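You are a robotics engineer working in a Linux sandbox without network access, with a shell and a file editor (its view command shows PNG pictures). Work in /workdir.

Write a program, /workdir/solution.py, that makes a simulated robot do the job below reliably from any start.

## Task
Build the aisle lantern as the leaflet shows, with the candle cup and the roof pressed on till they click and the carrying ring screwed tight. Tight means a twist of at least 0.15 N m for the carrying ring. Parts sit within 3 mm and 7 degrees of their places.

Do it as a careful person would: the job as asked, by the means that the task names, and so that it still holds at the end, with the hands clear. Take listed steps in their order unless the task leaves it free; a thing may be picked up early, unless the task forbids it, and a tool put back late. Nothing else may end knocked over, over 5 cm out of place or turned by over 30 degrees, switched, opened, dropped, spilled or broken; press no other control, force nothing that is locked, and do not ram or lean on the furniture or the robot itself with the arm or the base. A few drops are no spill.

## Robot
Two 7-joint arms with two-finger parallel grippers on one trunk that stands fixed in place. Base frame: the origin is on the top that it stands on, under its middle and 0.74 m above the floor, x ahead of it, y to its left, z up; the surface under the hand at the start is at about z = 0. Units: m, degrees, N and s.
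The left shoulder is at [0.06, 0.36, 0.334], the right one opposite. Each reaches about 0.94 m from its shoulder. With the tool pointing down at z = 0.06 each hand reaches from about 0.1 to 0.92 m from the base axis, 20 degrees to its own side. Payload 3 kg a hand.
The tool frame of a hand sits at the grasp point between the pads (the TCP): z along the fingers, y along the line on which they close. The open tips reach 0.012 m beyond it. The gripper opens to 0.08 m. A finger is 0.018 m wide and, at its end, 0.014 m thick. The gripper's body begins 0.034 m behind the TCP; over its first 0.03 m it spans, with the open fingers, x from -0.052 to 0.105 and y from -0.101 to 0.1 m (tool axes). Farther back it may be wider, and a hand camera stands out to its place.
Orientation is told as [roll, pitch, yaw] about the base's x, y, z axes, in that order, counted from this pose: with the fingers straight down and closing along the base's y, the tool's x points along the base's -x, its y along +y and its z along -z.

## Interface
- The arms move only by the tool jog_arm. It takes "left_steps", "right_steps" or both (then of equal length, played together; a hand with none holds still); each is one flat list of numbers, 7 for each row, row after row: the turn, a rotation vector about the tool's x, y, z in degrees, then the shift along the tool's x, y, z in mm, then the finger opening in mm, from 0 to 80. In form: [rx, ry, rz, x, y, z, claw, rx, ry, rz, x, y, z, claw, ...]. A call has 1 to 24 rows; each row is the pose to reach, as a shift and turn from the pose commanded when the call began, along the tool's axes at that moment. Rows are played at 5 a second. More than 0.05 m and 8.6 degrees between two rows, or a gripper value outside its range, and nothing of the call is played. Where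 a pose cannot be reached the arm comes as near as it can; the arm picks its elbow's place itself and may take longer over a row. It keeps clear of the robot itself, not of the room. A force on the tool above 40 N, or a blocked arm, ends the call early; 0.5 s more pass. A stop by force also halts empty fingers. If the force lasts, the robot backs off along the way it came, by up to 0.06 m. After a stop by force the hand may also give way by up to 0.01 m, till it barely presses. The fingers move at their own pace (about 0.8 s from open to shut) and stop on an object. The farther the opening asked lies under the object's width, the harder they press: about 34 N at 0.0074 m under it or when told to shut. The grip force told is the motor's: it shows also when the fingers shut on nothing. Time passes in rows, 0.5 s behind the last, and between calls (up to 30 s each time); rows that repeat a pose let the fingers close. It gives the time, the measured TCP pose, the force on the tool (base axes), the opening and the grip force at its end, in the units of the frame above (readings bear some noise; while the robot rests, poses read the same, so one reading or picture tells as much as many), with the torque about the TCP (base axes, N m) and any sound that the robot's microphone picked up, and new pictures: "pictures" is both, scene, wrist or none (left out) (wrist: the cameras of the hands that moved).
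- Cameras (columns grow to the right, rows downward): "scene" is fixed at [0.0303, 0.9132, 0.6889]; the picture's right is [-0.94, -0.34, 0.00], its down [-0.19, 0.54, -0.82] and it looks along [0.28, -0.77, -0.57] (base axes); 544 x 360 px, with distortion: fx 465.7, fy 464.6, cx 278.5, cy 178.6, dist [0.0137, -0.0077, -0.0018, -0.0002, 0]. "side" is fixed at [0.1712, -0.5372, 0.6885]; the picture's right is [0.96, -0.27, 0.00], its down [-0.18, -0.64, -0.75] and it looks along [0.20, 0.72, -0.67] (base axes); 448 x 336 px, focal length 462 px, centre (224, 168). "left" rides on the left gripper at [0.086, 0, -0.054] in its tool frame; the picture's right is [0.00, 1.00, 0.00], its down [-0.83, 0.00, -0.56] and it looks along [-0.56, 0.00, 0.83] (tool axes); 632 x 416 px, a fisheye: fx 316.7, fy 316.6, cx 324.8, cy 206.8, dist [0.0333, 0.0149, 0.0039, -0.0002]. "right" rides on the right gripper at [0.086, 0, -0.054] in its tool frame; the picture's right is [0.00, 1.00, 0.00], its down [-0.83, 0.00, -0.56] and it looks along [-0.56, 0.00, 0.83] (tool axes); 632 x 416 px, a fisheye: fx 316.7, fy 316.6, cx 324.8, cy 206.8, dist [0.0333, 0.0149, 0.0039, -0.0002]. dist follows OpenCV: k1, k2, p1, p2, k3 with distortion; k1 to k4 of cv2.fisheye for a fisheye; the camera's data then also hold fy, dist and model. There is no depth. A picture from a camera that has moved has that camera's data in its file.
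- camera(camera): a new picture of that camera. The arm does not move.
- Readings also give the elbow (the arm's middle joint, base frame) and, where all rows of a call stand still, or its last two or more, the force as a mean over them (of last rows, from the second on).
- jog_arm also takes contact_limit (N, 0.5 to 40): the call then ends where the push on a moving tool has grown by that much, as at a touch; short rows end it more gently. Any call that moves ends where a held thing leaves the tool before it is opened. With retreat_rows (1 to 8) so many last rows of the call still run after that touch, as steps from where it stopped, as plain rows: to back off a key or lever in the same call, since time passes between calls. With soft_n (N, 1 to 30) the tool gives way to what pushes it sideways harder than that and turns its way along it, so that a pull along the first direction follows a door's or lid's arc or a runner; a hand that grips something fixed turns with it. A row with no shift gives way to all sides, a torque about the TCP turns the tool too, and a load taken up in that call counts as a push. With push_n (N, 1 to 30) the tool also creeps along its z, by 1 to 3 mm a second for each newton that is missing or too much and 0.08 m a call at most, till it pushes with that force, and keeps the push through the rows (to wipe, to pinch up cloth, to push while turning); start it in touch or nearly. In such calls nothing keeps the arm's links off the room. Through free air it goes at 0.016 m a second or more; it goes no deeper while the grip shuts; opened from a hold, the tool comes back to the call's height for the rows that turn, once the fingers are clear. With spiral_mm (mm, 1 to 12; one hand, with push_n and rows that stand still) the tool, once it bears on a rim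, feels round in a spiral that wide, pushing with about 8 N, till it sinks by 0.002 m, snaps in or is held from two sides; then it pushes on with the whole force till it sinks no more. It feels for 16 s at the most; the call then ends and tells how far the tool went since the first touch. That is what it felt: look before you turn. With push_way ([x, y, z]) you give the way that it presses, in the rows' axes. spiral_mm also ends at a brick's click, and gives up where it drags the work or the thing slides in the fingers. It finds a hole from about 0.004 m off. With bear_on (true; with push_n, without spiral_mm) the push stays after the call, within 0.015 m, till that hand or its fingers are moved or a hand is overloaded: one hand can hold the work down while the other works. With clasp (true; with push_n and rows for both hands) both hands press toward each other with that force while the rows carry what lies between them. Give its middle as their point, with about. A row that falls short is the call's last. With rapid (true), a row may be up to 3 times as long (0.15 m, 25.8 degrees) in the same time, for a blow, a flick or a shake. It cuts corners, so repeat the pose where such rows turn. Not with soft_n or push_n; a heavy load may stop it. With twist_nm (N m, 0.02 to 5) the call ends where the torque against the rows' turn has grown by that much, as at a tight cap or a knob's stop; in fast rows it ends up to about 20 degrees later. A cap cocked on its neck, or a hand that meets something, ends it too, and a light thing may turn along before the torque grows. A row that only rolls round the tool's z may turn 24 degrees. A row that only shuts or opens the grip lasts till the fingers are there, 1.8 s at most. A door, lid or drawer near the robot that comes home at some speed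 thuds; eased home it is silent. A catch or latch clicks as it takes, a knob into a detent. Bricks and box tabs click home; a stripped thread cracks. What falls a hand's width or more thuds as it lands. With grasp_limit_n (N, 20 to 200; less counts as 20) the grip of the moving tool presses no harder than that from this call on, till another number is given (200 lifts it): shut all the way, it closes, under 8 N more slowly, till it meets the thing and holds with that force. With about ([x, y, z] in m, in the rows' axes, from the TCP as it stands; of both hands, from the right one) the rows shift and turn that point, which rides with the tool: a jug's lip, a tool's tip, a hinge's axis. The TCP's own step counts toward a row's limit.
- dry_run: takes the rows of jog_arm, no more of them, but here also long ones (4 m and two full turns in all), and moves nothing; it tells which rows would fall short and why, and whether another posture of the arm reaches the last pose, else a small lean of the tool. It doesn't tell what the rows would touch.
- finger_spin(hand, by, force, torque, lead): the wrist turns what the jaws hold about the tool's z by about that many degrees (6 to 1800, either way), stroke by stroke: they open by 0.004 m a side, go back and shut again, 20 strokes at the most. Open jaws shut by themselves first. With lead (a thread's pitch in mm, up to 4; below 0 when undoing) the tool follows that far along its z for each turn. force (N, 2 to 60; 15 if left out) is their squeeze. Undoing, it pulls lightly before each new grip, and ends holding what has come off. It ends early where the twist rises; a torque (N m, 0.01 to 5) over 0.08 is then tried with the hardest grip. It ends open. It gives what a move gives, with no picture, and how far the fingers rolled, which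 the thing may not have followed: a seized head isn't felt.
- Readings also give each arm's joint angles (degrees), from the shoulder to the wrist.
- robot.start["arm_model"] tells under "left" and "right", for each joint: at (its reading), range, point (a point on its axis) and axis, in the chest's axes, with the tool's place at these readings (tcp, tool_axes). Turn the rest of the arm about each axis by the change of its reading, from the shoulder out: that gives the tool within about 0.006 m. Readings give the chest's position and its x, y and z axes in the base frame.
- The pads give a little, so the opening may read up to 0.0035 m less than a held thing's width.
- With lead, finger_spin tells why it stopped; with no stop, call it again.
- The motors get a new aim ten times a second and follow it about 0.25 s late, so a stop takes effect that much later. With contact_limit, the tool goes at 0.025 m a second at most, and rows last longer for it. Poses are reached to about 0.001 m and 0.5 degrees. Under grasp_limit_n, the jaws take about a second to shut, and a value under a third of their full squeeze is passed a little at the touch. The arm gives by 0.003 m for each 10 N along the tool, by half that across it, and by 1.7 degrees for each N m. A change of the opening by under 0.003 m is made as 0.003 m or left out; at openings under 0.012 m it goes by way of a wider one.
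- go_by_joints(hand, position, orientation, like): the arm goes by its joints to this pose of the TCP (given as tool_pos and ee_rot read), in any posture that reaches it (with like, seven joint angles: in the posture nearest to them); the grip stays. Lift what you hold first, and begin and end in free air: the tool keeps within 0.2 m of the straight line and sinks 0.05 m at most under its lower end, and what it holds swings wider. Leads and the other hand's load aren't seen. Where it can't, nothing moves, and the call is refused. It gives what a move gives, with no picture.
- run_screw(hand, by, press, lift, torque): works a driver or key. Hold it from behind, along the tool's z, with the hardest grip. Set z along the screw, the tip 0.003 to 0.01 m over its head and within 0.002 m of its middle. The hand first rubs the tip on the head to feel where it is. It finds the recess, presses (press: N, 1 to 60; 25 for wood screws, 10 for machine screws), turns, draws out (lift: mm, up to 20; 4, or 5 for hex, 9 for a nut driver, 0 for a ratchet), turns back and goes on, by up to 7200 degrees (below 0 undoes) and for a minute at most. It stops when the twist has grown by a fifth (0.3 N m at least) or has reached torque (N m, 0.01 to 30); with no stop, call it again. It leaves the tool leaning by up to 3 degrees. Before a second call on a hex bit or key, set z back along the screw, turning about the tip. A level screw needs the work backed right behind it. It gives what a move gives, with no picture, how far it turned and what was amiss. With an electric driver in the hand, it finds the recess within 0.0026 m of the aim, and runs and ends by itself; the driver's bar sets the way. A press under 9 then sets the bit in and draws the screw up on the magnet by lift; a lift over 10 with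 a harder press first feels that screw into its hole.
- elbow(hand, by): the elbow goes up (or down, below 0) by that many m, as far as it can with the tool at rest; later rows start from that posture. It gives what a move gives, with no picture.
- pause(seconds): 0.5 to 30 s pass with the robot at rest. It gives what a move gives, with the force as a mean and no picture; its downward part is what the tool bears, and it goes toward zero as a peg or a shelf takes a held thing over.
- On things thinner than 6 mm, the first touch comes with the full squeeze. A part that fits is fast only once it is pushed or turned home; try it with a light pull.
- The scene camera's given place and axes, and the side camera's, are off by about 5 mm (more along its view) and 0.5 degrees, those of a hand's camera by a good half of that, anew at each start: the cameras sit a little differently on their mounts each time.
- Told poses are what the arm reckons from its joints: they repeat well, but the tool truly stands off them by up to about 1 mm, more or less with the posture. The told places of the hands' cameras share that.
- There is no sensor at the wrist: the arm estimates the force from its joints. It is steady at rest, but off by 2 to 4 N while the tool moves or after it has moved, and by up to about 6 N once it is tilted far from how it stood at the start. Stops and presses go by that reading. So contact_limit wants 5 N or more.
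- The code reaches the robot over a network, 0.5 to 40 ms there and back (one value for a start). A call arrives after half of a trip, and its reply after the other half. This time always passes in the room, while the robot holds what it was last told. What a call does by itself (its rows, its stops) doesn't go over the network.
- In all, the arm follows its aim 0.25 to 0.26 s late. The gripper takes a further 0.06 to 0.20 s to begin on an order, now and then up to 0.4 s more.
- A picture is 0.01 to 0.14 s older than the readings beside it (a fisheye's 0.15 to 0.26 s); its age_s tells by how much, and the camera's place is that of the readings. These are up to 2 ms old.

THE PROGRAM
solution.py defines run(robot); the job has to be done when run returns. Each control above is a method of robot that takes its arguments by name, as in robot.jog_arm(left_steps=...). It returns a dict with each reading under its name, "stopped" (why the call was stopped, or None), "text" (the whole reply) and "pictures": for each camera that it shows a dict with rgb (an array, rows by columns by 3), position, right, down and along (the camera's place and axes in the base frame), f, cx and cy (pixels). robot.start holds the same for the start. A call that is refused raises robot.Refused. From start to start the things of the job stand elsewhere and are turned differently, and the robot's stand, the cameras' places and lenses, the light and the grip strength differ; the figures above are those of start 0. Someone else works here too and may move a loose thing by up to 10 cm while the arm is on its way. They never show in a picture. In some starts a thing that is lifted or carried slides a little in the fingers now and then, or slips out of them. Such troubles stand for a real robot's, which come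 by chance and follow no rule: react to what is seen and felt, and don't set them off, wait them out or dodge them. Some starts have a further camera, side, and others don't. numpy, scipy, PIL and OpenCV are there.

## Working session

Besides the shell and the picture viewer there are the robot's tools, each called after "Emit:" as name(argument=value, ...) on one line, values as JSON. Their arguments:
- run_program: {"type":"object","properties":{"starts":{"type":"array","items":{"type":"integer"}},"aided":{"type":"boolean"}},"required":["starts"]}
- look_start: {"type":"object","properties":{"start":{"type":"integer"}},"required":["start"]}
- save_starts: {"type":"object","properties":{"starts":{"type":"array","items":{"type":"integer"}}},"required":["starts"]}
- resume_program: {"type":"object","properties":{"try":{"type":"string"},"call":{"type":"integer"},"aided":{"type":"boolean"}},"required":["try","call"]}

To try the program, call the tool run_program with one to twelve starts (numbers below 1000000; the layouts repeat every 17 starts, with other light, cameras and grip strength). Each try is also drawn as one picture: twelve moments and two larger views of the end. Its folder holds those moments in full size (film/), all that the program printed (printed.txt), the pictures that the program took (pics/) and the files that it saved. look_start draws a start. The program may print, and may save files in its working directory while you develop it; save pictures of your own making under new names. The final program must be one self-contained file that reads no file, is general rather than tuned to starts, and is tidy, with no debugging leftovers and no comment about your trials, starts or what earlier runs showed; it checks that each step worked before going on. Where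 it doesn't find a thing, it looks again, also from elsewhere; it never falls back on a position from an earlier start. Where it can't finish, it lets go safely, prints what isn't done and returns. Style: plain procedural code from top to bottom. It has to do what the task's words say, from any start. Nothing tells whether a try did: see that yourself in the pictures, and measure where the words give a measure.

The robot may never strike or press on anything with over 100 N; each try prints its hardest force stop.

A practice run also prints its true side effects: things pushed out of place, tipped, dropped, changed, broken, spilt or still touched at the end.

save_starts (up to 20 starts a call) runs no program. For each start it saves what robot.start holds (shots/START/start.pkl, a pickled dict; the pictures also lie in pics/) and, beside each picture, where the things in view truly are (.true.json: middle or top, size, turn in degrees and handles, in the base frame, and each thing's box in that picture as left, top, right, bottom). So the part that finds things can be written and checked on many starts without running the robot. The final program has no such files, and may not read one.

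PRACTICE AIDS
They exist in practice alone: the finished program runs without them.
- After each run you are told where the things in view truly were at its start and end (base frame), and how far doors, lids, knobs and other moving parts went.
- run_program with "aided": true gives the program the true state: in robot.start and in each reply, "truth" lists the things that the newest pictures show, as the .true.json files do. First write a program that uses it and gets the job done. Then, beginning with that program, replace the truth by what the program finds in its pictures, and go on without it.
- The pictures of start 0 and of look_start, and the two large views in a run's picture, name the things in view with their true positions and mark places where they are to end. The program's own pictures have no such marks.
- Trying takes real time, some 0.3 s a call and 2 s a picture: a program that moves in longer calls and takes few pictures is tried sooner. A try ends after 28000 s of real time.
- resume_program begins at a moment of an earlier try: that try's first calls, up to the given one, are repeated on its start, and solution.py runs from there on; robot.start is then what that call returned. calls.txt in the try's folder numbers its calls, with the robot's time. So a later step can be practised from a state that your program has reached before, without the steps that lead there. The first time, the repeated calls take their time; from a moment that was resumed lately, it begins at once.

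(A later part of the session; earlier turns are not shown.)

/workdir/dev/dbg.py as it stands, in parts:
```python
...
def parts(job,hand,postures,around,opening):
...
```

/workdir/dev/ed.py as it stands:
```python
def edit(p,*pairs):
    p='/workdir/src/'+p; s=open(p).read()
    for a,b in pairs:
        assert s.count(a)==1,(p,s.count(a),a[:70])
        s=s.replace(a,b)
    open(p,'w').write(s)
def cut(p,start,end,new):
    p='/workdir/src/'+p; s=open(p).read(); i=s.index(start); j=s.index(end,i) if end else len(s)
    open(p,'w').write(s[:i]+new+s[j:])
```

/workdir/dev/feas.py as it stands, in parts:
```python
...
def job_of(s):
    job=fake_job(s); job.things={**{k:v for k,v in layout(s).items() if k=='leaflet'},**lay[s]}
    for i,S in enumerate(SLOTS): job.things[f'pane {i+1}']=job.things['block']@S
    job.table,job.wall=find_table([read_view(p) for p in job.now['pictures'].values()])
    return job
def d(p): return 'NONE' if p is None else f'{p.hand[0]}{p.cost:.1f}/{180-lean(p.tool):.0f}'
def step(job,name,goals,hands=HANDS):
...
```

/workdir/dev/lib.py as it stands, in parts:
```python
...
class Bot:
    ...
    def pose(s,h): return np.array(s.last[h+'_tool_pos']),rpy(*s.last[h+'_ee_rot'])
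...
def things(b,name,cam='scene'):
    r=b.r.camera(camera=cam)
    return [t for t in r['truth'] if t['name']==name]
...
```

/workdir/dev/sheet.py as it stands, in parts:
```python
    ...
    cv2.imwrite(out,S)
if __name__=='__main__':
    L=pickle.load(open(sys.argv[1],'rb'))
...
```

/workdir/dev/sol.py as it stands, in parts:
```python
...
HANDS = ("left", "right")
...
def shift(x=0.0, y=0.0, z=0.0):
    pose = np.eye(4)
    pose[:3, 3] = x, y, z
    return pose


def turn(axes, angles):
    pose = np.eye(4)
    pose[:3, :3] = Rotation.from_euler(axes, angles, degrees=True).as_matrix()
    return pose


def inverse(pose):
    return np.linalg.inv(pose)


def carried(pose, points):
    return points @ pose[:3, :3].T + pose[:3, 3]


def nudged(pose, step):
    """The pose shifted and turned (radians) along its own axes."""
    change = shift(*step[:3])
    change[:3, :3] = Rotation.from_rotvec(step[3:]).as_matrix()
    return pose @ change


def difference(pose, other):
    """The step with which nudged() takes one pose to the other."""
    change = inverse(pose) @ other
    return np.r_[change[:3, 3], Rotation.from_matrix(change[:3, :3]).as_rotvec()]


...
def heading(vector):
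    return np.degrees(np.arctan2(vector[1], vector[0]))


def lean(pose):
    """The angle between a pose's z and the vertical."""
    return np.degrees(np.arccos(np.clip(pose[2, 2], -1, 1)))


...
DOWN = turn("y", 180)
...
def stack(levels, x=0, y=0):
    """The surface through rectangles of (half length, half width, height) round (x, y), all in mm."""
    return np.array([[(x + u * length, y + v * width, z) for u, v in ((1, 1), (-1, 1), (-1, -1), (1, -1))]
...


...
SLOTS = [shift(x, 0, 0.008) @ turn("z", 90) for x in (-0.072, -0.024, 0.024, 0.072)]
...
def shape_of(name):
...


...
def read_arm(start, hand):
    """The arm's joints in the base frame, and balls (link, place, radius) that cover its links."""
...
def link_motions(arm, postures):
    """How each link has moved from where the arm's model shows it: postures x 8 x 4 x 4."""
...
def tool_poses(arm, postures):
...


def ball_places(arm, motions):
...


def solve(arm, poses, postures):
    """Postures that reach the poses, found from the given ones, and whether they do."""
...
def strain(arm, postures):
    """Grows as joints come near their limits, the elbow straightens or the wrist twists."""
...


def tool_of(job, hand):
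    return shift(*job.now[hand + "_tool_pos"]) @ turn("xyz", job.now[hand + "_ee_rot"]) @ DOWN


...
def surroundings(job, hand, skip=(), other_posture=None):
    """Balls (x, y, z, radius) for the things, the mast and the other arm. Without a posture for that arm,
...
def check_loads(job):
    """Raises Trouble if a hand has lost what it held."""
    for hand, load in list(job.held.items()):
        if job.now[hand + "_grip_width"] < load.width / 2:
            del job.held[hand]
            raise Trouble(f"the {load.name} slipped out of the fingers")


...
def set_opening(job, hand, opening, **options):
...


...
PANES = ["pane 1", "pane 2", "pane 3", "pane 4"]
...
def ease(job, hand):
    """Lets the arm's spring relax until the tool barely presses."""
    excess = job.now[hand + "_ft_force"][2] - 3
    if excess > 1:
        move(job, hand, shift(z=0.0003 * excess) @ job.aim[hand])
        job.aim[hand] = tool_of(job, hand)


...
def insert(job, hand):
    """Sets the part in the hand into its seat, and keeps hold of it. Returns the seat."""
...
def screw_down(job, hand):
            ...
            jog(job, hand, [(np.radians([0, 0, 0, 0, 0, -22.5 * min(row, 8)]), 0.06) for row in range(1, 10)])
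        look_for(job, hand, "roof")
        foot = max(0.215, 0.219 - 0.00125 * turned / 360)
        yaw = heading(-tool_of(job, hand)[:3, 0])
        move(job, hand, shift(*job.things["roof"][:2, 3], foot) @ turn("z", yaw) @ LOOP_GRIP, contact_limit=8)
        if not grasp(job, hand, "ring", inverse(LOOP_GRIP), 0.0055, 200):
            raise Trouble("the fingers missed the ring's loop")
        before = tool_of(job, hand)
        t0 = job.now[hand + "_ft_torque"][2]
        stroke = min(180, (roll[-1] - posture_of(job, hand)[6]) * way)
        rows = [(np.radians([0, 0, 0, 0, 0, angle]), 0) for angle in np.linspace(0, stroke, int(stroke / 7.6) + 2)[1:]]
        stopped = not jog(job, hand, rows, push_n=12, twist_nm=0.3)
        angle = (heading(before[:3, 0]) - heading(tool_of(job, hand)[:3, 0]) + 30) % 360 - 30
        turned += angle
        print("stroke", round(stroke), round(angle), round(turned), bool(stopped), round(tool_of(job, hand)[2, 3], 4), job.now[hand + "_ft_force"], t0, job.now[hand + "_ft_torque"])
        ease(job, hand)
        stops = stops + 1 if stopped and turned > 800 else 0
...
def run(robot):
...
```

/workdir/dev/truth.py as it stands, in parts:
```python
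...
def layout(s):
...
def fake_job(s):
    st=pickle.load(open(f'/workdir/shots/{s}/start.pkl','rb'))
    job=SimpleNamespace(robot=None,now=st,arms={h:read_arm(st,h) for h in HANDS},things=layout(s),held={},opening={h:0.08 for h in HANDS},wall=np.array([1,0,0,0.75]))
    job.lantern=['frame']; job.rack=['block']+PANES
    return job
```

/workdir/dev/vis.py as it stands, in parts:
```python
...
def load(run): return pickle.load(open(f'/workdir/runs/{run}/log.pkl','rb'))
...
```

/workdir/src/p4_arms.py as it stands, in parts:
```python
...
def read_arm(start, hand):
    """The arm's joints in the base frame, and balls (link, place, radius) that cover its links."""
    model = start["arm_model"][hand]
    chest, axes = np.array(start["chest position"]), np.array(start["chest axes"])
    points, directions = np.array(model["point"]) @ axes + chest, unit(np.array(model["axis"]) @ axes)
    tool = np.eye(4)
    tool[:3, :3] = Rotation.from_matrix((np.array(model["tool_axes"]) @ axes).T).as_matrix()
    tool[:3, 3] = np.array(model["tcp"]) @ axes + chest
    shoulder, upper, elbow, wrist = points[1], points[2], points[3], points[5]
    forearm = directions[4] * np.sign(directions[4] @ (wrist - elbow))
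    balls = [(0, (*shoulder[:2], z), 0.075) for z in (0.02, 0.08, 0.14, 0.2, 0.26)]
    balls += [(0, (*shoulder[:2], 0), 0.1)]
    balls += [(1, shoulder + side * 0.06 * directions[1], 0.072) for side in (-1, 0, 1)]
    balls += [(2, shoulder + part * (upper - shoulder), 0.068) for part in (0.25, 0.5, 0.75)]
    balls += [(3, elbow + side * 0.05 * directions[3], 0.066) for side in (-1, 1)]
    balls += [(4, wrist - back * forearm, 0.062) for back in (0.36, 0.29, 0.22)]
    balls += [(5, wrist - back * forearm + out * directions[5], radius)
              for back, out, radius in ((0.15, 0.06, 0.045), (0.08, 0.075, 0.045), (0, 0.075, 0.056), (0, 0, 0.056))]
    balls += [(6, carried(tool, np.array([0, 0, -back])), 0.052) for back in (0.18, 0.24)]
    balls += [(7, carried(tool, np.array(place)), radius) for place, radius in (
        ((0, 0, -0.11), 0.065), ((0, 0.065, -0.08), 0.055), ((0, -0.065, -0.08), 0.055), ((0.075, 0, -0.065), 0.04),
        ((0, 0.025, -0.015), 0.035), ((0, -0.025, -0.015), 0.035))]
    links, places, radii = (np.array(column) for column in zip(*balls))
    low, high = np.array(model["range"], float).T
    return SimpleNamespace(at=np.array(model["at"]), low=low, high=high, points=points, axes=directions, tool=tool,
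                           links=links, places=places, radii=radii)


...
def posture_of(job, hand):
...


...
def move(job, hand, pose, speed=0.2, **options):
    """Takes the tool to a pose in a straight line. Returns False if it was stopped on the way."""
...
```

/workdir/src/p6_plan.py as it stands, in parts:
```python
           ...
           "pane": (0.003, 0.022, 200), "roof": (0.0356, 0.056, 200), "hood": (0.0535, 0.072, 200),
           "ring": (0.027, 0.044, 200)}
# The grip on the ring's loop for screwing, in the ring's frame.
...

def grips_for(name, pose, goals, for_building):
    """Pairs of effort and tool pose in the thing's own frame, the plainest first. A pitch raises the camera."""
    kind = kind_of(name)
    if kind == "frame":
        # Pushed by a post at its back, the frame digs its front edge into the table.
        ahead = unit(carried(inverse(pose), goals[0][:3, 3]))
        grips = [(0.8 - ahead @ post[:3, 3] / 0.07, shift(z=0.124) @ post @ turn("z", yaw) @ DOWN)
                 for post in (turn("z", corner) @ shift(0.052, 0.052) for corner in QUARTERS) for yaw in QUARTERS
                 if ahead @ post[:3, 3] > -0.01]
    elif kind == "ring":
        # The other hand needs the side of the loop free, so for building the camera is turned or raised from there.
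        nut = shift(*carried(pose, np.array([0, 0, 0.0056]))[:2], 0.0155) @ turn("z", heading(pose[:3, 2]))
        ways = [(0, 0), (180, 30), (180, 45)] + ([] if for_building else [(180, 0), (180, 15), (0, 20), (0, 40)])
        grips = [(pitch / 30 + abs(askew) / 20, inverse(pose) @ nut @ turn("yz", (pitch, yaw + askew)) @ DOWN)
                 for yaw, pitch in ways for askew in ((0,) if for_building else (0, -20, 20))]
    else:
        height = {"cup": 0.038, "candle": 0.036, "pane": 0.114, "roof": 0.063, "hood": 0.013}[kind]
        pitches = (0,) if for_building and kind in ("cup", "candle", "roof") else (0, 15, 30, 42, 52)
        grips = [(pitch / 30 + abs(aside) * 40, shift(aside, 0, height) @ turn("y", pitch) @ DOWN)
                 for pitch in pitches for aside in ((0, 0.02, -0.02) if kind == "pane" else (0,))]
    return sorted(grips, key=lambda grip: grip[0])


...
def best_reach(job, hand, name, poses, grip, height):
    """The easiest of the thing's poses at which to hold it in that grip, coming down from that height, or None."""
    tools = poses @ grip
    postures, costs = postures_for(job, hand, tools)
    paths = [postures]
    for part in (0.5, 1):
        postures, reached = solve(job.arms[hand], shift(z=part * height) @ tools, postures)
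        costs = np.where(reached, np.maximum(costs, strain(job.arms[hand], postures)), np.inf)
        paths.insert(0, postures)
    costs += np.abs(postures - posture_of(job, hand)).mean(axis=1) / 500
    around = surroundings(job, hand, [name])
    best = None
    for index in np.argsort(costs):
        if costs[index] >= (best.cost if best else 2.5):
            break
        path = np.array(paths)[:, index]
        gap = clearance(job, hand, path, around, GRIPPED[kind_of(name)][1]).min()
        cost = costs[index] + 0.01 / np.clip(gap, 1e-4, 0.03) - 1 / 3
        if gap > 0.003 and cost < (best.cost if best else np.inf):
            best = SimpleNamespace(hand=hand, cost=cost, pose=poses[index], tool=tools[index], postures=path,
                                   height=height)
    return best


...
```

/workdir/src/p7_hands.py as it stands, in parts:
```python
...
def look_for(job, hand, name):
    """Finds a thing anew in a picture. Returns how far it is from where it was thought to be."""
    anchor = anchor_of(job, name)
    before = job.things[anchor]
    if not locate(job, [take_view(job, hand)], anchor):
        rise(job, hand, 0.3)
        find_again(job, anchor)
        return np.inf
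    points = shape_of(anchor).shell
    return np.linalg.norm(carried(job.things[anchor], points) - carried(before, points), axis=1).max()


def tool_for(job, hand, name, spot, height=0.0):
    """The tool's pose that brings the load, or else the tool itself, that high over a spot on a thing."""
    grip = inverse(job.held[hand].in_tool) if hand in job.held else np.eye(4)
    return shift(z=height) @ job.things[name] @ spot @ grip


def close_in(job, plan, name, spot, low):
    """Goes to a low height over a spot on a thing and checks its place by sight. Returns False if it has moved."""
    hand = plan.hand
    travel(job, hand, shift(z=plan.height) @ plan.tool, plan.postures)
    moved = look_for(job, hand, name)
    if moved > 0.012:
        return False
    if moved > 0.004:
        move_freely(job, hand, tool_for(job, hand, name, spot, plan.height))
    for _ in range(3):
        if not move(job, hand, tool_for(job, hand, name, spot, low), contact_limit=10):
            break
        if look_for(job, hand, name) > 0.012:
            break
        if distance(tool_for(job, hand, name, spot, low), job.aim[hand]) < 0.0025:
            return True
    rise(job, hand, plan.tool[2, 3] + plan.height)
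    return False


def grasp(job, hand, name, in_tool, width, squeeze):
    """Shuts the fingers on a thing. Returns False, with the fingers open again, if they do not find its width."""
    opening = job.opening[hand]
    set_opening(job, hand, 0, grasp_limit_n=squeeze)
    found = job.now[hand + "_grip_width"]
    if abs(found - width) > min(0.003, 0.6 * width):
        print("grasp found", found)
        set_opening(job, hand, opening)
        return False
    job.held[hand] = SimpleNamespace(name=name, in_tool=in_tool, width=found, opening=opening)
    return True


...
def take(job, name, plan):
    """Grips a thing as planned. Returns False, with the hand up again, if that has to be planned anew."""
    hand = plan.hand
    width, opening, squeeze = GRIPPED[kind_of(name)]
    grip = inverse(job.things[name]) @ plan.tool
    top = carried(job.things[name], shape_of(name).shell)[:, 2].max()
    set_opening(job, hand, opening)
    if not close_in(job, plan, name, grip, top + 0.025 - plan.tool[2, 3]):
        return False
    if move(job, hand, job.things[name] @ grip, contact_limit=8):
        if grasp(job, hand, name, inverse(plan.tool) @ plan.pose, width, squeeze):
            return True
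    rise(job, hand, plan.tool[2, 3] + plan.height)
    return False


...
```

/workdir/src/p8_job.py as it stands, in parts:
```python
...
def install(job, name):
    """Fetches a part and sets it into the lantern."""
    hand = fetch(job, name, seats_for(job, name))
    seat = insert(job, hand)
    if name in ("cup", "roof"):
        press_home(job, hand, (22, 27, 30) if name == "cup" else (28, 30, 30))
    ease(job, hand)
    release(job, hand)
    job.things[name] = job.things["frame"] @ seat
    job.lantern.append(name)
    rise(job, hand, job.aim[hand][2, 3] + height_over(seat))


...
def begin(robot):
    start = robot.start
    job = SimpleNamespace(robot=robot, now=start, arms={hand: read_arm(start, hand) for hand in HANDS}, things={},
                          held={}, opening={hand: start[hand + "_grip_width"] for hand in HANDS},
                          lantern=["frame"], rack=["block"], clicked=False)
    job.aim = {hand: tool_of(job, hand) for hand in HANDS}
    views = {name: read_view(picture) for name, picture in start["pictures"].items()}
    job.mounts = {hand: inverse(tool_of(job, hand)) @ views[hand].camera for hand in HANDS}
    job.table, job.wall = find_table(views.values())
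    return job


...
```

View /workdir/runs/023_start7/film.png

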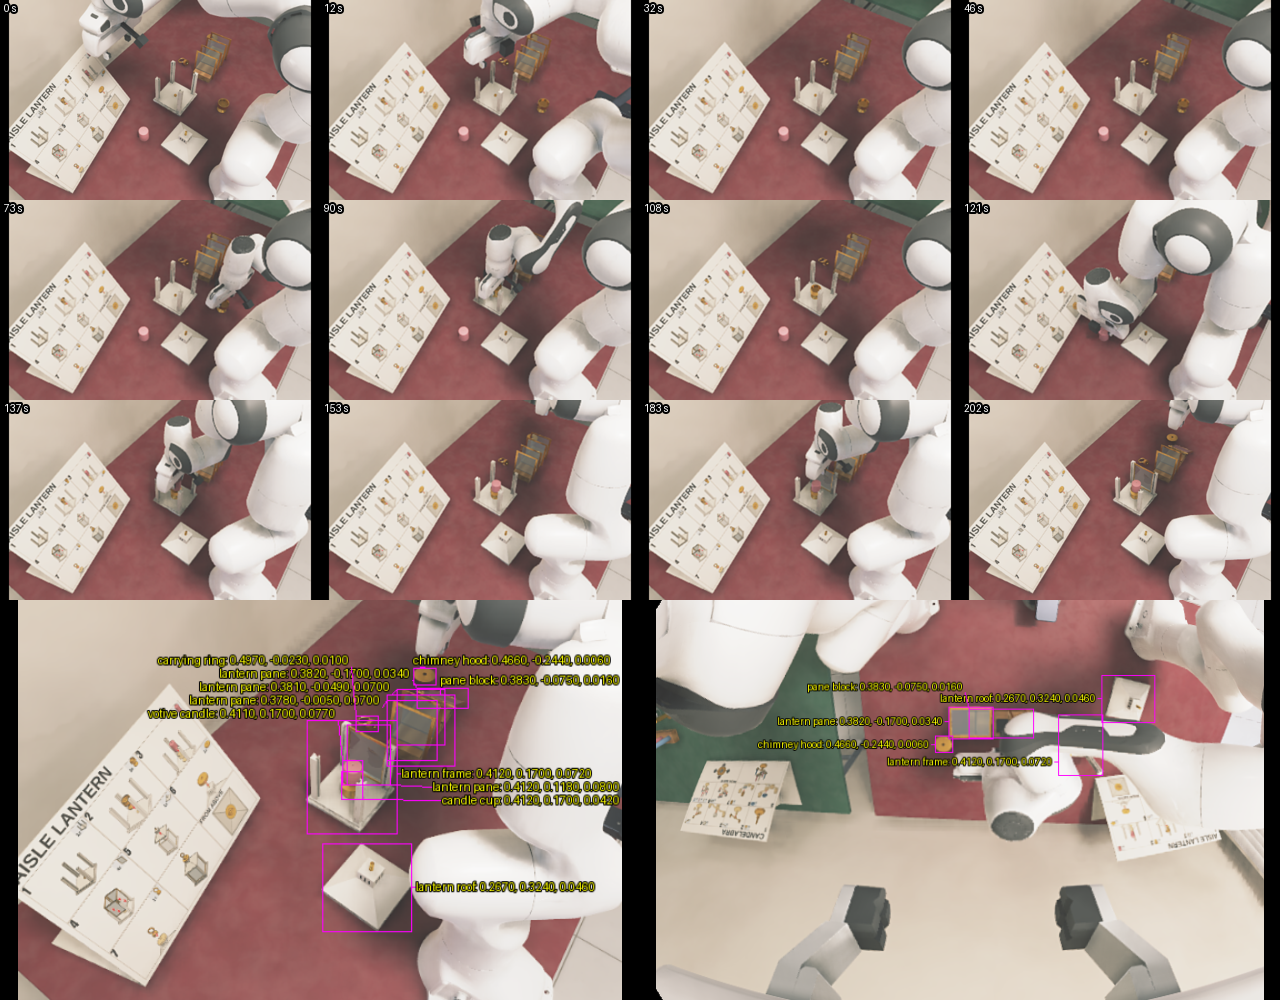

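```bash
cd /workdir/dev; export OMP_NUM_THREADS=1; python3 - <<'E'
from dbg import *
job=job_of(13); job.things={'leaflet':job.things['leaflet']}
q=np.array([[-99.8,4.6,78.1,170.6,-28.6,9.7,-173.4],[-100.3,5.0,78.1,170.5,-30.5,10,-172],[-143.6,44.5,118,168.2,-52.7,50.8,-157.2]])
print(parts(job,'left',q,surroundings(job,'left'),0.054)); a=job.arms['left']; print(a.low,a.high, strain(a,q))
# distances of every outer ball to own column
m=link_motions(a,q); b=ball_places(a,m)[0]
for k in range(len(b)):
    if a.links[k]>=4: print(a.links[k],np.round(b[k],3),round(np.min(np.linalg.norm(b[a.links<=2]-b[k],axis=1)-a.radii[a.links<=2])-a.radii[k],3))
E
python3 - <<'E'
import pickle,numpy as np,sys
sys.path.insert(0,'/workdir/dev')
import os; os.chdir('/workdir/dev')
from feas import *
for s in range(17):
    j=job_of(s); T=j.table
    # table extent along y at x=0.4, along x at y=0
    def inside_(p): return np.all(T[:,:2]@p+T[:,2]<0)
    ys=[y for y in np.arange(-1,1.2,0.01) if inside_(np.array([0.4,y]))]
    print(s,'y',round(ys[0],2),round(ys[-1],2),'wall',np.round(j.wall,2),{k:tuple(np.round(v[:2,3],2).tolist()) for k,v in j.things.items() if k in('frame','block','ring')})
E
```

```text
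[(np.float64(0.080978407177169), 'box3 [0.54 0.4  0.08 0.  ]'), (np.float64(0.08133848962549797), 'box3 [0.54 0.4  0.08 0.  ]'), (np.float64(0.11684589490040315), 'box3 [0.57 0.4  0.17 0.  ]')]
[-164.  -99. -164.    6. -164.  -33. -209.] [164.  99. 164. 174. 164. 179. 119.] [0.6301 0.6271 0.5359]
4 [0.212 0.446 0.636] 0.051
4 [0.223 0.445 0.567] 0.049
4 [0.235 0.444 0.498] 0.061
5 [0.253 0.502 0.429] 0.094
5 [0.267 0.516 0.36 ] 0.092
5 [0.28  0.514 0.281] 0.094
5 [0.271 0.44  0.281] 0.047
6 [0.359 0.43  0.254] 0.135
6 [0.359 0.43  0.314] 0.124
7 [0.358 0.43  0.184] 0.152
7 [0.358 0.365 0.154] 0.169
7 [0.358 0.495 0.154] 0.197
7 [0.433 0.43  0.139] 0.263
7 [0.358 0.405 0.089] 0.179
7 [0.358 0.455 0.089] 0.19
0 y -0.49 0.79 wall [1.   0.01 0.   0.77] {'frame': (0.18, 0.19), 'ring': (0.19, 0.01), 'block': (0.37, -0.05)}
1 y -0.59 0.69 wall [ 1.   -0.01 -0.    0.77] {'frame': (0.32, 0.02), 'ring': (0.47, -0.04), 'block': (0.39, -0.17)}
2 y -0.48 0.79 wall [ 1.   -0.03 -0.    0.72] {'frame': (0.27, 0.11), 'ring': (0.1, 0.12), 'block': (0.38, -0.09)}
3 y -0.69 0.54 wall [ 1.   -0.02 -0.    0.78] {'frame': (0.24, -0.1), 'ring': (0.25, -0.41), 'block': (0.52, -0.23)}
4 y -0.59 0.67 wall [1.   0.01 0.   0.77] {'frame': (0.25, 0.08), 'ring': (0.3, -0.08), 'block': (0.5, -0.15)}
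5 y -0.44 0.28 wall [1.   0.01 0.   0.77] {'frame': (0.37, 0.25), 'ring': (0.2, -0.14), 'block': (0.41, -0.03)}
6 y -0.48 0.79 wall [1.   0.   0.   0.71] {'frame': (0.14, 0.19), 'ring': (0.08, -0.12), 'block': (0.32, 0.02)}
7 y -0.48 0.78 wall [1.   0.01 0.   0.77] {'frame': (0.41, 0.17), 'ring': (0.47, -0.02), 'block': (0.38, -0.08)}
8 y -0.59 0.69 wall [ 1.   -0.02 -0.    0.77] {'frame': (0.29, 0.0), 'ring': (0.24, 0.14), 'block': (0.45, -0.12)}
9 y -0.49 0.78 wall [1.   0.01 0.   0.77] {'frame': (0.4, 0.2), 'ring': (0.43, -0.03), 'block': (0.28, -0.04)}
10 y -0.39 0.78 wall [ 0.72 -0.69 -0.    0.57] {'frame': (0.14, 0.12), 'ring': (0.15, -0.07), 'block': (0.3, -0.02)}
11 y -0.56 0.66 wall [1.   0.02 0.   0.76] {'frame': (0.22, 0.01), 'ring': (0.32, -0.05), 'block': (0.44, -0.1)}
12 y -0.48 0.79 wall [1.   0.01 0.   0.77] {'frame': (0.33, 0.13), 'ring': (0.12, 0.13), 'block': (0.3, -0.06)}
13 y -0.49 0.81 wall [1.   0.01 0.   0.78] {'frame': (0.18, 0.1), 'ring': (0.24, -0.09), 'block': (0.37, -0.09)}
14 y -0.41 0.79 wall [ 0.71 -0.71 -0.    0.58] {'frame': (0.35, 0.17), 'ring': (0.11, 0.09), 'block': (0.19, -0.03)}
15 y -0.44 0.84 wall [1.   0.02 0.   0.77] {'frame': (0.23, 0.11), 'ring': (0.44, -0.16), 'block': (0.39, 0.03)}
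16 y -0.4 0.79 wall [ 0.71 -0.7  -0.    0.57] {'frame': (0.19, 0.16), 'ring': (0.11, -0.06), 'block': (0.25, -0.12)}
```

```bash
cd /workdir/dev; export OMP_NUM_THREADS=1; python3 - <<'E'
import pickle,glob,numpy as np
for f in sorted(glob.glob('/workdir/runs/*/state.pkl')):
    S,C=pickle.load(open(f,'rb')); best={}
    for i,(tag,n,k,r) in enumerate(C):
        for h in('left','right'):
            q=r.get(h+'_joint angles')
            if q and q[3]>160: best[tag,h]=max(best.get((tag,h),(0,)),(q[3],q[5],q[2],'BLOCK' if 'blocked' in (r.get('stopped') or '') else ''))
    print(f.split('/')[3],best)
E
```

```text
021_start8 {}
022_start1 {}
022_start13 {('take candle', 'left'): (170.6, 9.7, 79.4, ''), ('candle', 'left'): (172.3, 17.4, -72.5, ''), ('ins candle', 'left'): (172.3, 22.5, -68.0, ''), ('take pane 1', 'left'): (171.0, 53.9, -49.7, '')}
022_start7 {('take candle', 'left'): (165.3, 32.5, 0.4, '')}
022_start8 {}
023_start1 {}
023_start13 {('take candle', 'left'): (170.7, 9.4, 77.4, 'BLOCK')}
023_start7 {('take candle', 'left'): (165.0, 32.9, 0.2, ''), ('candle', 'left'): (165.1, 32.7, 1.8, '')}
023_start8 {}
```

```bash
cd /workdir/dev; cat > e1.py <<'E'
from ed import *
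edit('p4_arms.py',
("""    low, high = np.array(model["range"], float).T
""","""    low, high = np.array(model["range"], float).T
    high[3] -= 4  # With the elbow folded all the way, the forearm meets the shoulder.
"""))
edit('p6_plan.py',
(""""ring": (0.027, 0.044, 200)}""",""""ring": (0.028, 0.044, 200)}"""),
("""def grips_for(name, pose, goals, for_building):
""",'''def footing(pose):
    """The pose of a thing that stands. For one that lies, a level pose under its foot end, however it is rolled."""
    if lean(pose) < 45:
        return pose
    return shift(*carried(pose, np.array([0, 0, 0.0056]))[:2]) @ turn("z", heading(pose[:3, 2]))


def grips_for(name, pose, goals, for_building):
'''),
("""        nut = shift(*carried(pose, np.array([0, 0, 0.0056]))[:2], 0.0155) @ turn("z", heading(pose[:3, 2]))
""","""        nut = shift(z=0.0155) @ footing(pose)
"""),
("""    costs += np.abs(postures - posture_of(job, hand)).mean(axis=1) / 500
""","""    costs += np.abs(postures - posture_of(job, hand)).mean(axis=1) / 500
    for posture in job.failed[hand]:
        costs += np.abs(postures - posture).max(axis=1) < 25
"""),
("gap > 0.003 and cost","gap > 0.006 and cost"),
)
edit('p7_hands.py',
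("""    points = shape_of(anchor).shell
    return np.linalg.norm(carried(job.things[anchor], points) - carried(before, points), axis=1).max()
""","""    points = shape_of(anchor).shell
    return np.linalg.norm(carried(footing(job.things[anchor]), points) - carried(footing(before), points), axis=1).max()
"""),
("return shift(z=height) @ job.things[name] @ spot @ grip","return shift(z=height) @ footing(job.things[name]) @ spot @ grip"),
("""        if not move(job, hand, tool_for(job, hand, name, spot, low), contact_limit=10):
            break
""","""        if not move(job, hand, tool_for(job, hand, name, spot, low), contact_limit=10):
            job.failed[hand].append(plan.postures[0])
            break
"""),
("abs(found - width) > min(0.003, 0.6 * width)","abs(found - width) > min(0.004, 0.6 * width)"),
("""    grip = inverse(job.things[name]) @ plan.tool
""","""    grip = inverse(footing(job.things[name])) @ plan.tool
    variant = inverse(job.things[name]) @ plan.pose
"""),
("""    if move(job, hand, job.things[name] @ grip, contact_limit=8):
        if grasp(job, hand, name, inverse(plan.tool) @ plan.pose, width, squeeze):
            return True
""","""    tool = tool_for(job, hand, name, grip)
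    if move(job, hand, tool, contact_limit=8):
        if grasp(job, hand, name, inverse(tool) @ job.things[name] @ variant, width, squeeze):
            return True
    job.failed[hand].append(plan.postures[0])
"""),
)
edit('p8_job.py',
('rack=["block"], clicked=False)','rack=["block"], clicked=False, failed={hand: [] for hand in HANDS})'),
("""    job.lantern.append(name)
    rise""","""    job.lantern.append(name)
    job.failed = {hand: [] for hand in HANDS}
    rise"""))
E
python3 e1.py; python3 build.py; sed -i "s/job.lantern=\['frame'\];/job.lantern=['frame']; job.failed={h:[] for h in HANDS};/" truth.py; cat ../src/p6_plan.py | sed -n 1,20p >/dev/null; export OMP_NUM_THREADS=1; (python3 feas.py "range(0,9)" > /tmp/a.txt 2>&1 &  python3 feas.py "range(9,17)" > /tmp/b.txt 2>&1; wait); cat /tmp/a.txt /tmp/b.txt
```

```text
1628 lines
0 slide 8cm r-0.1/0 cu r0.5/0 ca r2.0/0 pa r0.9/0 pa r0.9/0 pa r0.9/0 pa l1.8/15 ro [l1.2/15>0>r0.1/0] ho r0.3/0 ring ['right', 'left'] [FAIL] 23
1 cu r0.5/0 ca r0.7/0 pa r0.9/0 pa l0.9/0 pa l0.9/0 pa l0.2/0 ro r0.8/0 ho l0.6/0 ring ['right', 'left'] [l2.5/0>1>r0.2/0] 4
2 cu r0.5/0 ca r1.5/0 pa r0.9/0 pa r0.9/0 pa r0.9/0 pa r0.2/0 ro r0.3/0 ho l1.1/15 ring ['right', 'left'] [FAIL] 21
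3 cu [r2.4/42>0>l0.5/0] ca l0.9/0 pa l0.9/0 pa l0.9/0 pa l0.9/0 pa l0.2/0 ro l0.7/0 ho l0.3/0 ring ['right', 'left'] [FAIL] 25
4 cu [FAIL] ca r1.9/0 pa r0.9/0 pa r0.9/0 pa r0.9/0 pa r0.2/0 ro r0.1/0 ho l0.6/0 ring ['right', 'left'] l1.1/30 13
5 cu [FAIL] ca [FAIL] pa r0.9/0 pa r0.9/0 pa r0.9/0 pa r0.2/0 ro l1.5/0 ho r1.1/15 ring ['right', 'left'] l0.4/0 32
6 slide 7cm r0.2/0 cu r0.8/0 ca [l2.4/52>0>r0.8/0] pa r1.0/0 pa r1.0/0 pa r1.8/15 pa l2.4/15 ro [l0.6/15>0>r0.8/0] ho r1.3/15 ring ['left'] [r4.1/15>0>l0.2/0] 11
7 cu r0.5/0 ca l1.1/0 pa r0.9/0 pa r0.9/0 pa r0.9/0 pa l0.2/0 ro [r0.8/15>0>r0.1/0] ho r0.3/0 ring ['right', 'left'] r0.3/0 3
8 cu r1.6/0 ca r0.8/0 pa r0.9/0 pa r0.9/0 pa r0.9/0 pa l0.2/0 ro r0.1/0 ho l0.3/0 ring ['right', 'left'] [r2.5/40>1>r0.2/0] 5
9 cu [FAIL] ca r1.0/0 pa r0.9/0 pa r0.9/0 pa l1.0/0 pa l0.3/0 ro [l1.6/30>0>l0.1/0] ho r0.3/0 ring ['right', 'left'] r0.3/0 15
10 slide 8cm r-0.2/0 cu r0.5/0 ca [l1.1/30>0>r1.7/0] pa r0.9/0 pa r1.0/0 pa r1.2/0 pa r0.7/0 ro [l0.1/0>4>r0.6/0] ho r0.8/15 ring ['right', 'left'] l0.8/0 6
11 slide 5cm r-0.2/0 cu r0.6/0 ca r0.7/0 pa r0.9/0 pa r0.9/0 pa r0.9/0 pa r0.2/0 ro r0.1/0 ho r0.4/0 ring ['right', 'left'] [FAIL] 14
12 cu [r2.0/42>0>r0.5/0] ca r1.0/0 pa r0.9/0 pa r0.9/0 pa l1.0/0 pa r1.0/15 ro r0.1/0 ho l0.6/0 ring ['right', 'left'] [r1.8/20>0>r0.1/0] 6
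13 slide 4cm r-0.1/0 cu r0.5/0 ca [l0.8/15>0>r0.7/0] pa r0.9/0 pa r1.0/0 pa r1.0/0 pa r0.9/15 ro [l1.8/42>0>r0.1/0] ho r1.0/15 ring ['right', 'left'] l0.3/0 5
14 cu r1.0/0 ca r0.7/0 pa r0.9/0 pa r1.0/0 pa l1.1/0 pa l0.8/0 ro l0.3/0 ho r0.3/0 ring ['right', 'left'] [r3.3/20>0>r0.8/0] 4
15 cu r0.7/0 ca [FAIL] pa r0.9/0 pa r0.9/0 pa r0.9/0 pa r0.5/0 ro [l1.6/30>0>l0.9/0] ho r0.7/0 ring ['right', 'left'] r0.3/0 18
16 slide 4cm r-0.2/0 cu [l1.2/15>0>r0.5/0] ca r0.7/0 pa r1.0/0 pa l1.9/0 pa l2.1/0 pa l1.7/15 ro [l0.1/0>0>r0.0/0] ho r0.7/0 ring ['right', 'left'] [FAIL] 19
```

```bash
cd /workdir/dev; cat > kin.py <<'E'
"""Kinematic dry run of the job's logic with perfect sight."""
import sys,time,pickle,traceback,numpy as np
import sol, truth
from sol import *
lay=pickle.load(open('/workdir/dev/layouts.pkl','rb'))
class Refused(Exception): pass
class Fake:
    Refused=Refused
    def __init__(s,st):
        s.start=st; s.arms={h:read_arm(st,h) for h in HANDS}; s.q={h:np.array(st[h+'_joint angles'],float) for h in HANDS}; s.w={h:0.08 for h in HANDS}
        for a in s.arms.values(): a.high[3]+=4
        s.n=0
    def read(s,stopped=None):
        r={'stopped':stopped,'text':'','time_s':0}; s.n+=1
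        for h in HANDS:
            T=tool_poses(s.arms[h],s.q[h][None])[0]
            r.update({h+'_tool_pos':T[:3,3].tolist(),h+'_ee_rot':Rotation.from_matrix((T@DOWN)[:3,:3]).as_euler('xyz',degrees=True).tolist(),h+'_joint angles':s.q[h].tolist(),h+'_grip_width':s.w[h],h+'_ft_force':[0,0,0],h+'_ft_torque':[0,0,0]})
        return r
    def go_by_joints(s,hand,position,orientation,like):
        s.q[hand]=solve(s.arms[hand],(shift(*position)@turn('xyz',orientation)@DOWN)[None],np.array([like]))[0][0]; return s.read()
    def jog_arm(s,left_steps=None,right_steps=None,**o):
        for h,st in(('left',left_steps),('right',right_steps)):
            if st:
                rows=np.reshape(st,(-1,7)); T=tool_poses(s.arms[h],s.q[h][None])[0]
                for r in rows[np.unique(np.r_[np.arange(0,len(rows),4),len(rows)-1])]:
                    s.q[h]=solve(s.arms[h],nudged(T,np.r_[r[3:6]/1000,np.radians(r[:3])])[None],s.q[h][None])[0][0]
                s.w[h]=max(rows[-1,6]/1000,0.003)
        return s.read()
    def pause(s,**k): return s.read()
OUT=[]
def d(p): return f'{p.hand[0]}{p.cost:.1f}/{180-lean(p.tool):.0f}'
def patch():
    sol.take_view=lambda job,hand:SimpleNamespace(blockers=[]); sol.look_for=lambda *a:0; sol.check_loads=lambda job:None
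    sol.fit=lambda view,form,pose,*a:(pose,1.0-difference(a[0],pose)[5]**2); sol.press_home=lambda *a:None; sol.screw_down=lambda *a:None; sol.print=lambda *a:OUT.append('| '+' '.join(map(str,a))) if str(a[0]).startswith('Not') else None
    def grasp(job,hand,name,in_tool,width,squeeze):
        job.held[hand]=SimpleNamespace(name=name,in_tool=in_tool,width=width,opening=job.opening[hand]); set_opening(job,hand,width); return True
    sol.grasp=grasp
    take=sol.take
    def t(job,name,plan):
        r=take(job,name,plan); OUT.append(f'{name[:2]}:{d(plan)}'+('' if r else '!')); return r
    sol.take=t
    put=sol.put_down
    def p(job,hand,spots): put(job,hand,spots); OUT.append('>')
    sol.put_down=p
def things_of(s,seed=None):
    things={**{k:v for k,v in truth.layout(s).items() if k=='leaflet'},**{k:v.copy() for k,v in lay[s].items()}}
    if seed:
        rng=np.random.default_rng(seed)
        for name in rng.permutation(['frame','cup','candle','roof','hood','ring'])[:3]:
            for _ in range(100):
                a=rng.uniform(0,2*np.pi); c=shift(*things[name][:2,3]); P=shift(*rng.uniform(0.04,0.1)*np.array([np.cos(a),np.sin(a)]))@c@turn('z',rng.uniform(-180,180))@inverse(c)@things[name]
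                pts=carried(P,shape_of(name).shell)[:,:2]
                oth=np.vstack([carried(v,shape_of(k).shell)[:,:2] for k,v in things.items() if k!=name])
                if cKDTree(oth).query(pts)[0].min()>0.025 and cdist(pts,[(0,0),(0.06,0.36),(0.06,-0.36)]).min(axis=0).__gt__([0.1,0.14,0.14]).all() and P[0,3]>0.08 and P[1,3]>-0.36: things[name]=P; break
    return things
def go(s,seed=None):
    st=pickle.load(open(f'/workdir/shots/{s}/start.pkl','rb')); robot=Fake(st); OUT.clear()
    def survey(job):
        job.things=things_of(s,seed); job.rack+=PANES
        job.things.update({pane: job.things["block"] @ slot for pane, slot in zip(PANES, SLOTS)})
        job.table=np.array([[1,0,-0.75],[-1,0,-0.1],[0,1,-0.7],[0,-1,-0.45]]) if s==5 else job.table
        go.job=job
    sol.first_survey=survey
    t0=time.time()
    try: sol.run(robot)
    except Exception as e: OUT.append('FAIL '+(str(e) if isinstance(e,Trouble) else traceback.format_exc()[-500:]))
    print(s,seed or '',' '.join(OUT),f'({time.time()-t0:.0f}s)',flush=True)
if __name__=='__main__':
    patch()
    for s in eval(sys.argv[1]): go(*s) if isinstance(s,tuple) else go(s)
E
cat > kin.sh <<'E'
#!/bin/bash
cd /workdir/dev; export OMP_NUM_THREADS=1
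python3 kin.py "list($1)[0::2]" > /tmp/a.txt 2>&1 & python3 kin.py "list($1)[1::2]" > /tmp/b.txt 2>&1; wait; cat /tmp/a.txt /tmp/b.txt | sort -n -s
E
chmod +x kin.sh; ./kin.sh "range(17)"
```

```text
0  fr:r-0.1/0 cu:r0.5/0 ca:r1.9/0 pa:r0.9/0 pa:r0.9/0 pa:r0.9/0 pa:l1.9/15 ro:l1.3/30 > ro:r0.1/0 ho:r0.2/0 FAIL the hands cannot get at the ring (12s)
1  cu:r0.5/0 ca:r0.6/0 pa:r0.9/0 pa:r0.9/0 pa:l1.0/0 pa:l0.2/0 ro:r0.8/0 ho:l0.7/0 ri:l2.5/0 > ri:r0.2/0 (13s)
2  cu:r0.5/0 ca:r1.5/0 pa:r0.9/0 pa:r0.9/0 pa:r0.9/0 pa:r0.2/0 ro:r0.2/0 ho:l1.2/15 FAIL the hands cannot get at the ring (9s)
3  cu:r2.4/42 > cu:l0.6/0 ca:l0.8/0 pa:l0.9/0 pa:l0.9/0 pa:l0.9/0 pa:l0.2/0 ro:l0.6/0 ho:l0.3/0 FAIL the hands cannot get at the ring (16s)
4  fr:l-0.1/0 cu:r3.2/42 > cu:r0.6/0 ca:r1.9/0 pa:r0.9/0 pa:r0.9/0 pa:r0.9/0 pa:r0.2/0 ro:r0.0/0 ho:l0.3/0 ri:l4.6/45 > ri:r0.4/0 (24s)
5  fr:l-0.1/0 ca:r2.0/30 FAIL no clear way for the right arm (25s)
6  fr:r0.2/0 cu:r0.7/0 FAIL no clear way for the right arm (6s)
7  cu:r0.5/0 ca:l1.2/0 pa:l0.9/0 pa:l0.9/0 pa:r1.0/0 pa:r0.2/0 ro:r0.8/15 > ro:r0.1/0 ho:r0.3/0 ri:r0.3/0 (7s)
8  cu:r1.6/0 ca:r0.7/0 pa:r0.9/0 pa:r0.9/0 pa:r0.9/0 pa:r0.3/0 ro:r0.0/0 ho:l0.4/0 ri:r2.5/40 > ri:r0.2/0 (10s)
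9  ca:r0.4/0 > cu:r3.5/52 > cu:r0.5/0 ca:r0.6/0 pa:r0.9/0 pa:r0.9/0 pa:r1.0/0 pa:l0.3/0 ro:l1.6/30 > ro:l0.1/0 ho:r0.4/0 ri:r0.3/0 (20s)
10  fr:r-0.2/0 cu:r0.5/0 ca:l1.1/30 > ca:r1.8/0! ca:r2.6/0! ca:l0.3/0 > ca:r0.8/0 pa:r0.9/0 pa:r0.9/0 pa:r1.1/0 pa:r0.6/0 FAIL no clear way for the right arm (22s)
11  fr:r-0.2/0 cu:r0.6/0 ca:r0.6/0 pa:r0.9/0 pa:r0.9/0 pa:r0.9/0 pa:r0.2/0 ro:r0.1/0 ho:r0.3/0 FAIL the hands cannot get at the ring (8s)
12  cu:r2.0/42 > cu:r0.6/0 ca:r1.0/0 pa:r0.9/0 pa:r0.9/0 pa:l1.0/0 pa:r1.1/15 ro:r0.1/0 ho:l0.7/0 ri:r1.9/20 > ri:r0.1/0 (18s)
13  fr:r-0.1/0 cu:r0.6/0 ca:l0.9/15 > ca:r0.7/0 pa:r0.9/0 pa:r0.9/0 pa:r0.9/0 pa:r0.9/15 FAIL no clear way for the right arm (12s)
14  cu:r1.0/0 ca:r0.7/0 pa:r0.9/0 pa:r0.9/0 pa:l1.0/0 pa:l1.6/15 ro:l0.4/0 ho:r0.4/0 ri:r3.3/20 > ri:r0.8/0 (11s)
15  cu:r0.7/0 fr:l0.5/0 ca:l2.6/52 > ca:l0.8/0 pa:l0.9/0 pa:l0.9/0 pa:l0.9/0 pa:l0.2/0 ro:l1.5/42 > ro:r0.3/0 ho:l0.4/0 ri:l0.3/0 (19s)
16  fr:r-0.2/0 cu:r1.2/15 > cu:r0.5/0 ca:r0.7/0 pa:r1.0/0 pa:r1.9/0 FAIL no clear way for the right arm (12s)
```

```bash
cd /workdir/dev; export OMP_NUM_THREADS=1; cat > way.py <<'E'
import kin,sol,sys,inspect
from kin import *
from dbg import parts
patch()
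fw=sol.find_way
def f(job,hand,goal):
    r=fw(job,hand,goal)
    if r is None:
        ends=np.array([posture_of(job,hand),goal]); around=surroundings(job,hand,other_posture=posture_of(job,OTHER[hand]))
        print([x.function for x in inspect.stack()[2:6]],hand,list(job.held)); print(np.round(ends),np.round(tool_poses(job.arms[hand],ends)[:,:3,3],2),'other',np.round(posture_of(job,OTHER[hand])))
        print([(round(g,3),t) for g,t in parts(job,hand,np.linspace(*ends,7),around,job.now[hand+'_grip_width'])])
    return r
sol.find_way=f
for s in eval(sys.argv[1]): go(*s) if isinstance(s,tuple) else go(s)
E
python3 way.py "[5,6,10,13,16]" 2>&1 | sed 's/np.float64//g'
```

```text
['travel', 'put_down', 'p', 'move_aside'] right ['right']
[[ 54.  36.  22.  99.  24.  35.  99.]
 [ 83.   3. -11. 139. -24.  61. -32.]] [[0.22 0.34 0.18]
 [0.24 0.01 0.18]] other [ 30. -15.   0.  45.   0. 150. -67.]
[((0.01), 'box3 [0.06 0.36 0.26 0.1 ]'), ((-0.013), 'box3 [0.06 0.36 0.26 0.1 ]'), ((0.017), 'box0 [0.06 0.36 0.2  0.1 ]'), ((0.032), 'box1 [0.06 0.36 0.26 0.1 ]'), ((0.043), 'link5 [-0.01  0.    0.48  0.03]'), ((0.035), 'link5 [-0.01  0.    0.43  0.03]'), ((0.034), 'link5 [-0.01  0.    0.43  0.03]')]
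5  fr:l-0.1/0 ca:r2.0/30 FAIL no clear way for the right arm (22s)
['park', 'travel', 'close_in', 'take'] right []
[[  76.    5.   -0.  134.   -0.   41. -112.]
 [  75.  -15.    0.   45.    0.  150. -112.]] [[ 0.18  0.14  0.2 ]
 [ 0.11 -0.16  0.83]] other [ 15. -15.   0.  45.   0. 150. -16.]
[((0.014), 'link5 [-0.01  0.    0.46  0.03]'), ((0.022), 'link5 [-0.01  0.    0.58  0.03]'), ((0.023), 'link5 [-0.01  0.    0.68  0.03]'), ((0.011), 'link5 [-0.01  0.    0.76  0.03]'), ((0.003), 'link5 [-0.01  0.    0.88  0.03]'), ((0.034), 'link5 [-0.01  0.    0.98  0.03]'), ((0.074), 'box1 [-0.01  0.    0.93  0.03]')]
6  fr:r0.2/0 cu:r0.7/0 FAIL no clear way for the right arm (6s)
['park', 'travel', 'close_in', 'take'] right []
[[ 77.   2.  -0. 126.   0.  53.  28.]
 [ 75. -15.   0.  45.   0. 150.  28.]] [[ 0.18  0.16  0.27]
 [ 0.11 -0.16  0.83]] other [ 30. -15.   0.  45.   0. 150.  33.]
[((0.014), 'box0 [0.03 0.31 0.33 0.09]'), ((0.018), 'link5 [-0.01  0.    0.63  0.03]'), ((0.012), 'link5 [-0.01  0.    0.71  0.03]'), ((-0.013), 'link6 [0.24 0.19 0.91 0.08]'), ((-0.003), 'link5 [-0.01  0.    0.91  0.03]'), ((0.027), 'box1 [-0.01  0.    0.88  0.03]'), ((0.07), 'box1 [-0.01  0.    0.93  0.03]')]
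10  fr:r-0.2/0 cu:r0.5/0 ca:l1.1/30 > ca:r1.8/0! ca:r2.6/0! ca:l0.3/0 > ca:r0.8/0 pa:r0.9/0 pa:r0.9/0 pa:r1.1/0 pa:r0.6/0 FAIL no clear way for the right arm (29s)
['park', 'travel', 'close_in', 'take'] right []
[[ 75.   8.   2. 115.   4.  71.  14.]
 [ 75. -15.   0.  45.   0. 150.  14.]] [[ 0.17  0.15  0.27]
 [ 0.11 -0.16  0.83]] other [ 45. -15.   0.  45.   0. 150.  17.]
[((0.022), 'box1 [0.02 0.32 0.33 0.09]'), ((0.024), 'link5 [-0.01  0.    0.66  0.03]'), ((-0.0), 'link6 [0.19 0.19 0.84 0.06]'), ((-0.06), 'link6 [0.18 0.16 0.91 0.08]'), ((-0.019), 'link6 [0.18 0.16 0.91 0.08]'), ((0.026), 'box1 [-0.01  0.    0.88  0.03]'), ((0.069), 'box1 [-0.01  0.    0.91  0.03]')]
13  fr:r-0.1/0 cu:r0.6/0 ca:l0.9/15 > ca:r0.7/0 pa:r0.9/0 pa:r0.9/0 pa:r0.9/0 pa:r0.9/15 FAIL no clear way for the right arm (10s)
['park', 'travel', 'close_in', 'take'] right []
[[ 75.   6.  -0. 120.   0.  54.  59.]
 [ 75. -15.   0.  45.   0. 150.  59.]] [[ 0.2   0.18  0.27]
 [ 0.11 -0.16  0.83]] other [ 30. -15.   0.  45.   0. 150. -11.]
[((0.028), 'box1 [0.03 0.31 0.33 0.09]'), ((0.028), 'link5 [-0.01  0.    0.63  0.03]'), ((0.015), 'link6 [0.22 0.24 0.84 0.06]'), ((-0.027), 'link6 [0.2  0.21 0.91 0.08]'), ((0.002), 'link5 [-0.01  0.    0.91  0.03]'), ((0.042), 'link5 [-0.01  0.    0.98  0.03]'), ((0.068), 'box1 [-0.01  0.    0.93  0.03]')]
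16  fr:r-0.2/0 cu:r1.2/15 > cu:r0.5/0 ca:r0.7/0 pa:r1.0/0 pa:r1.9/0 FAIL no clear way for the right arm (11s)
```

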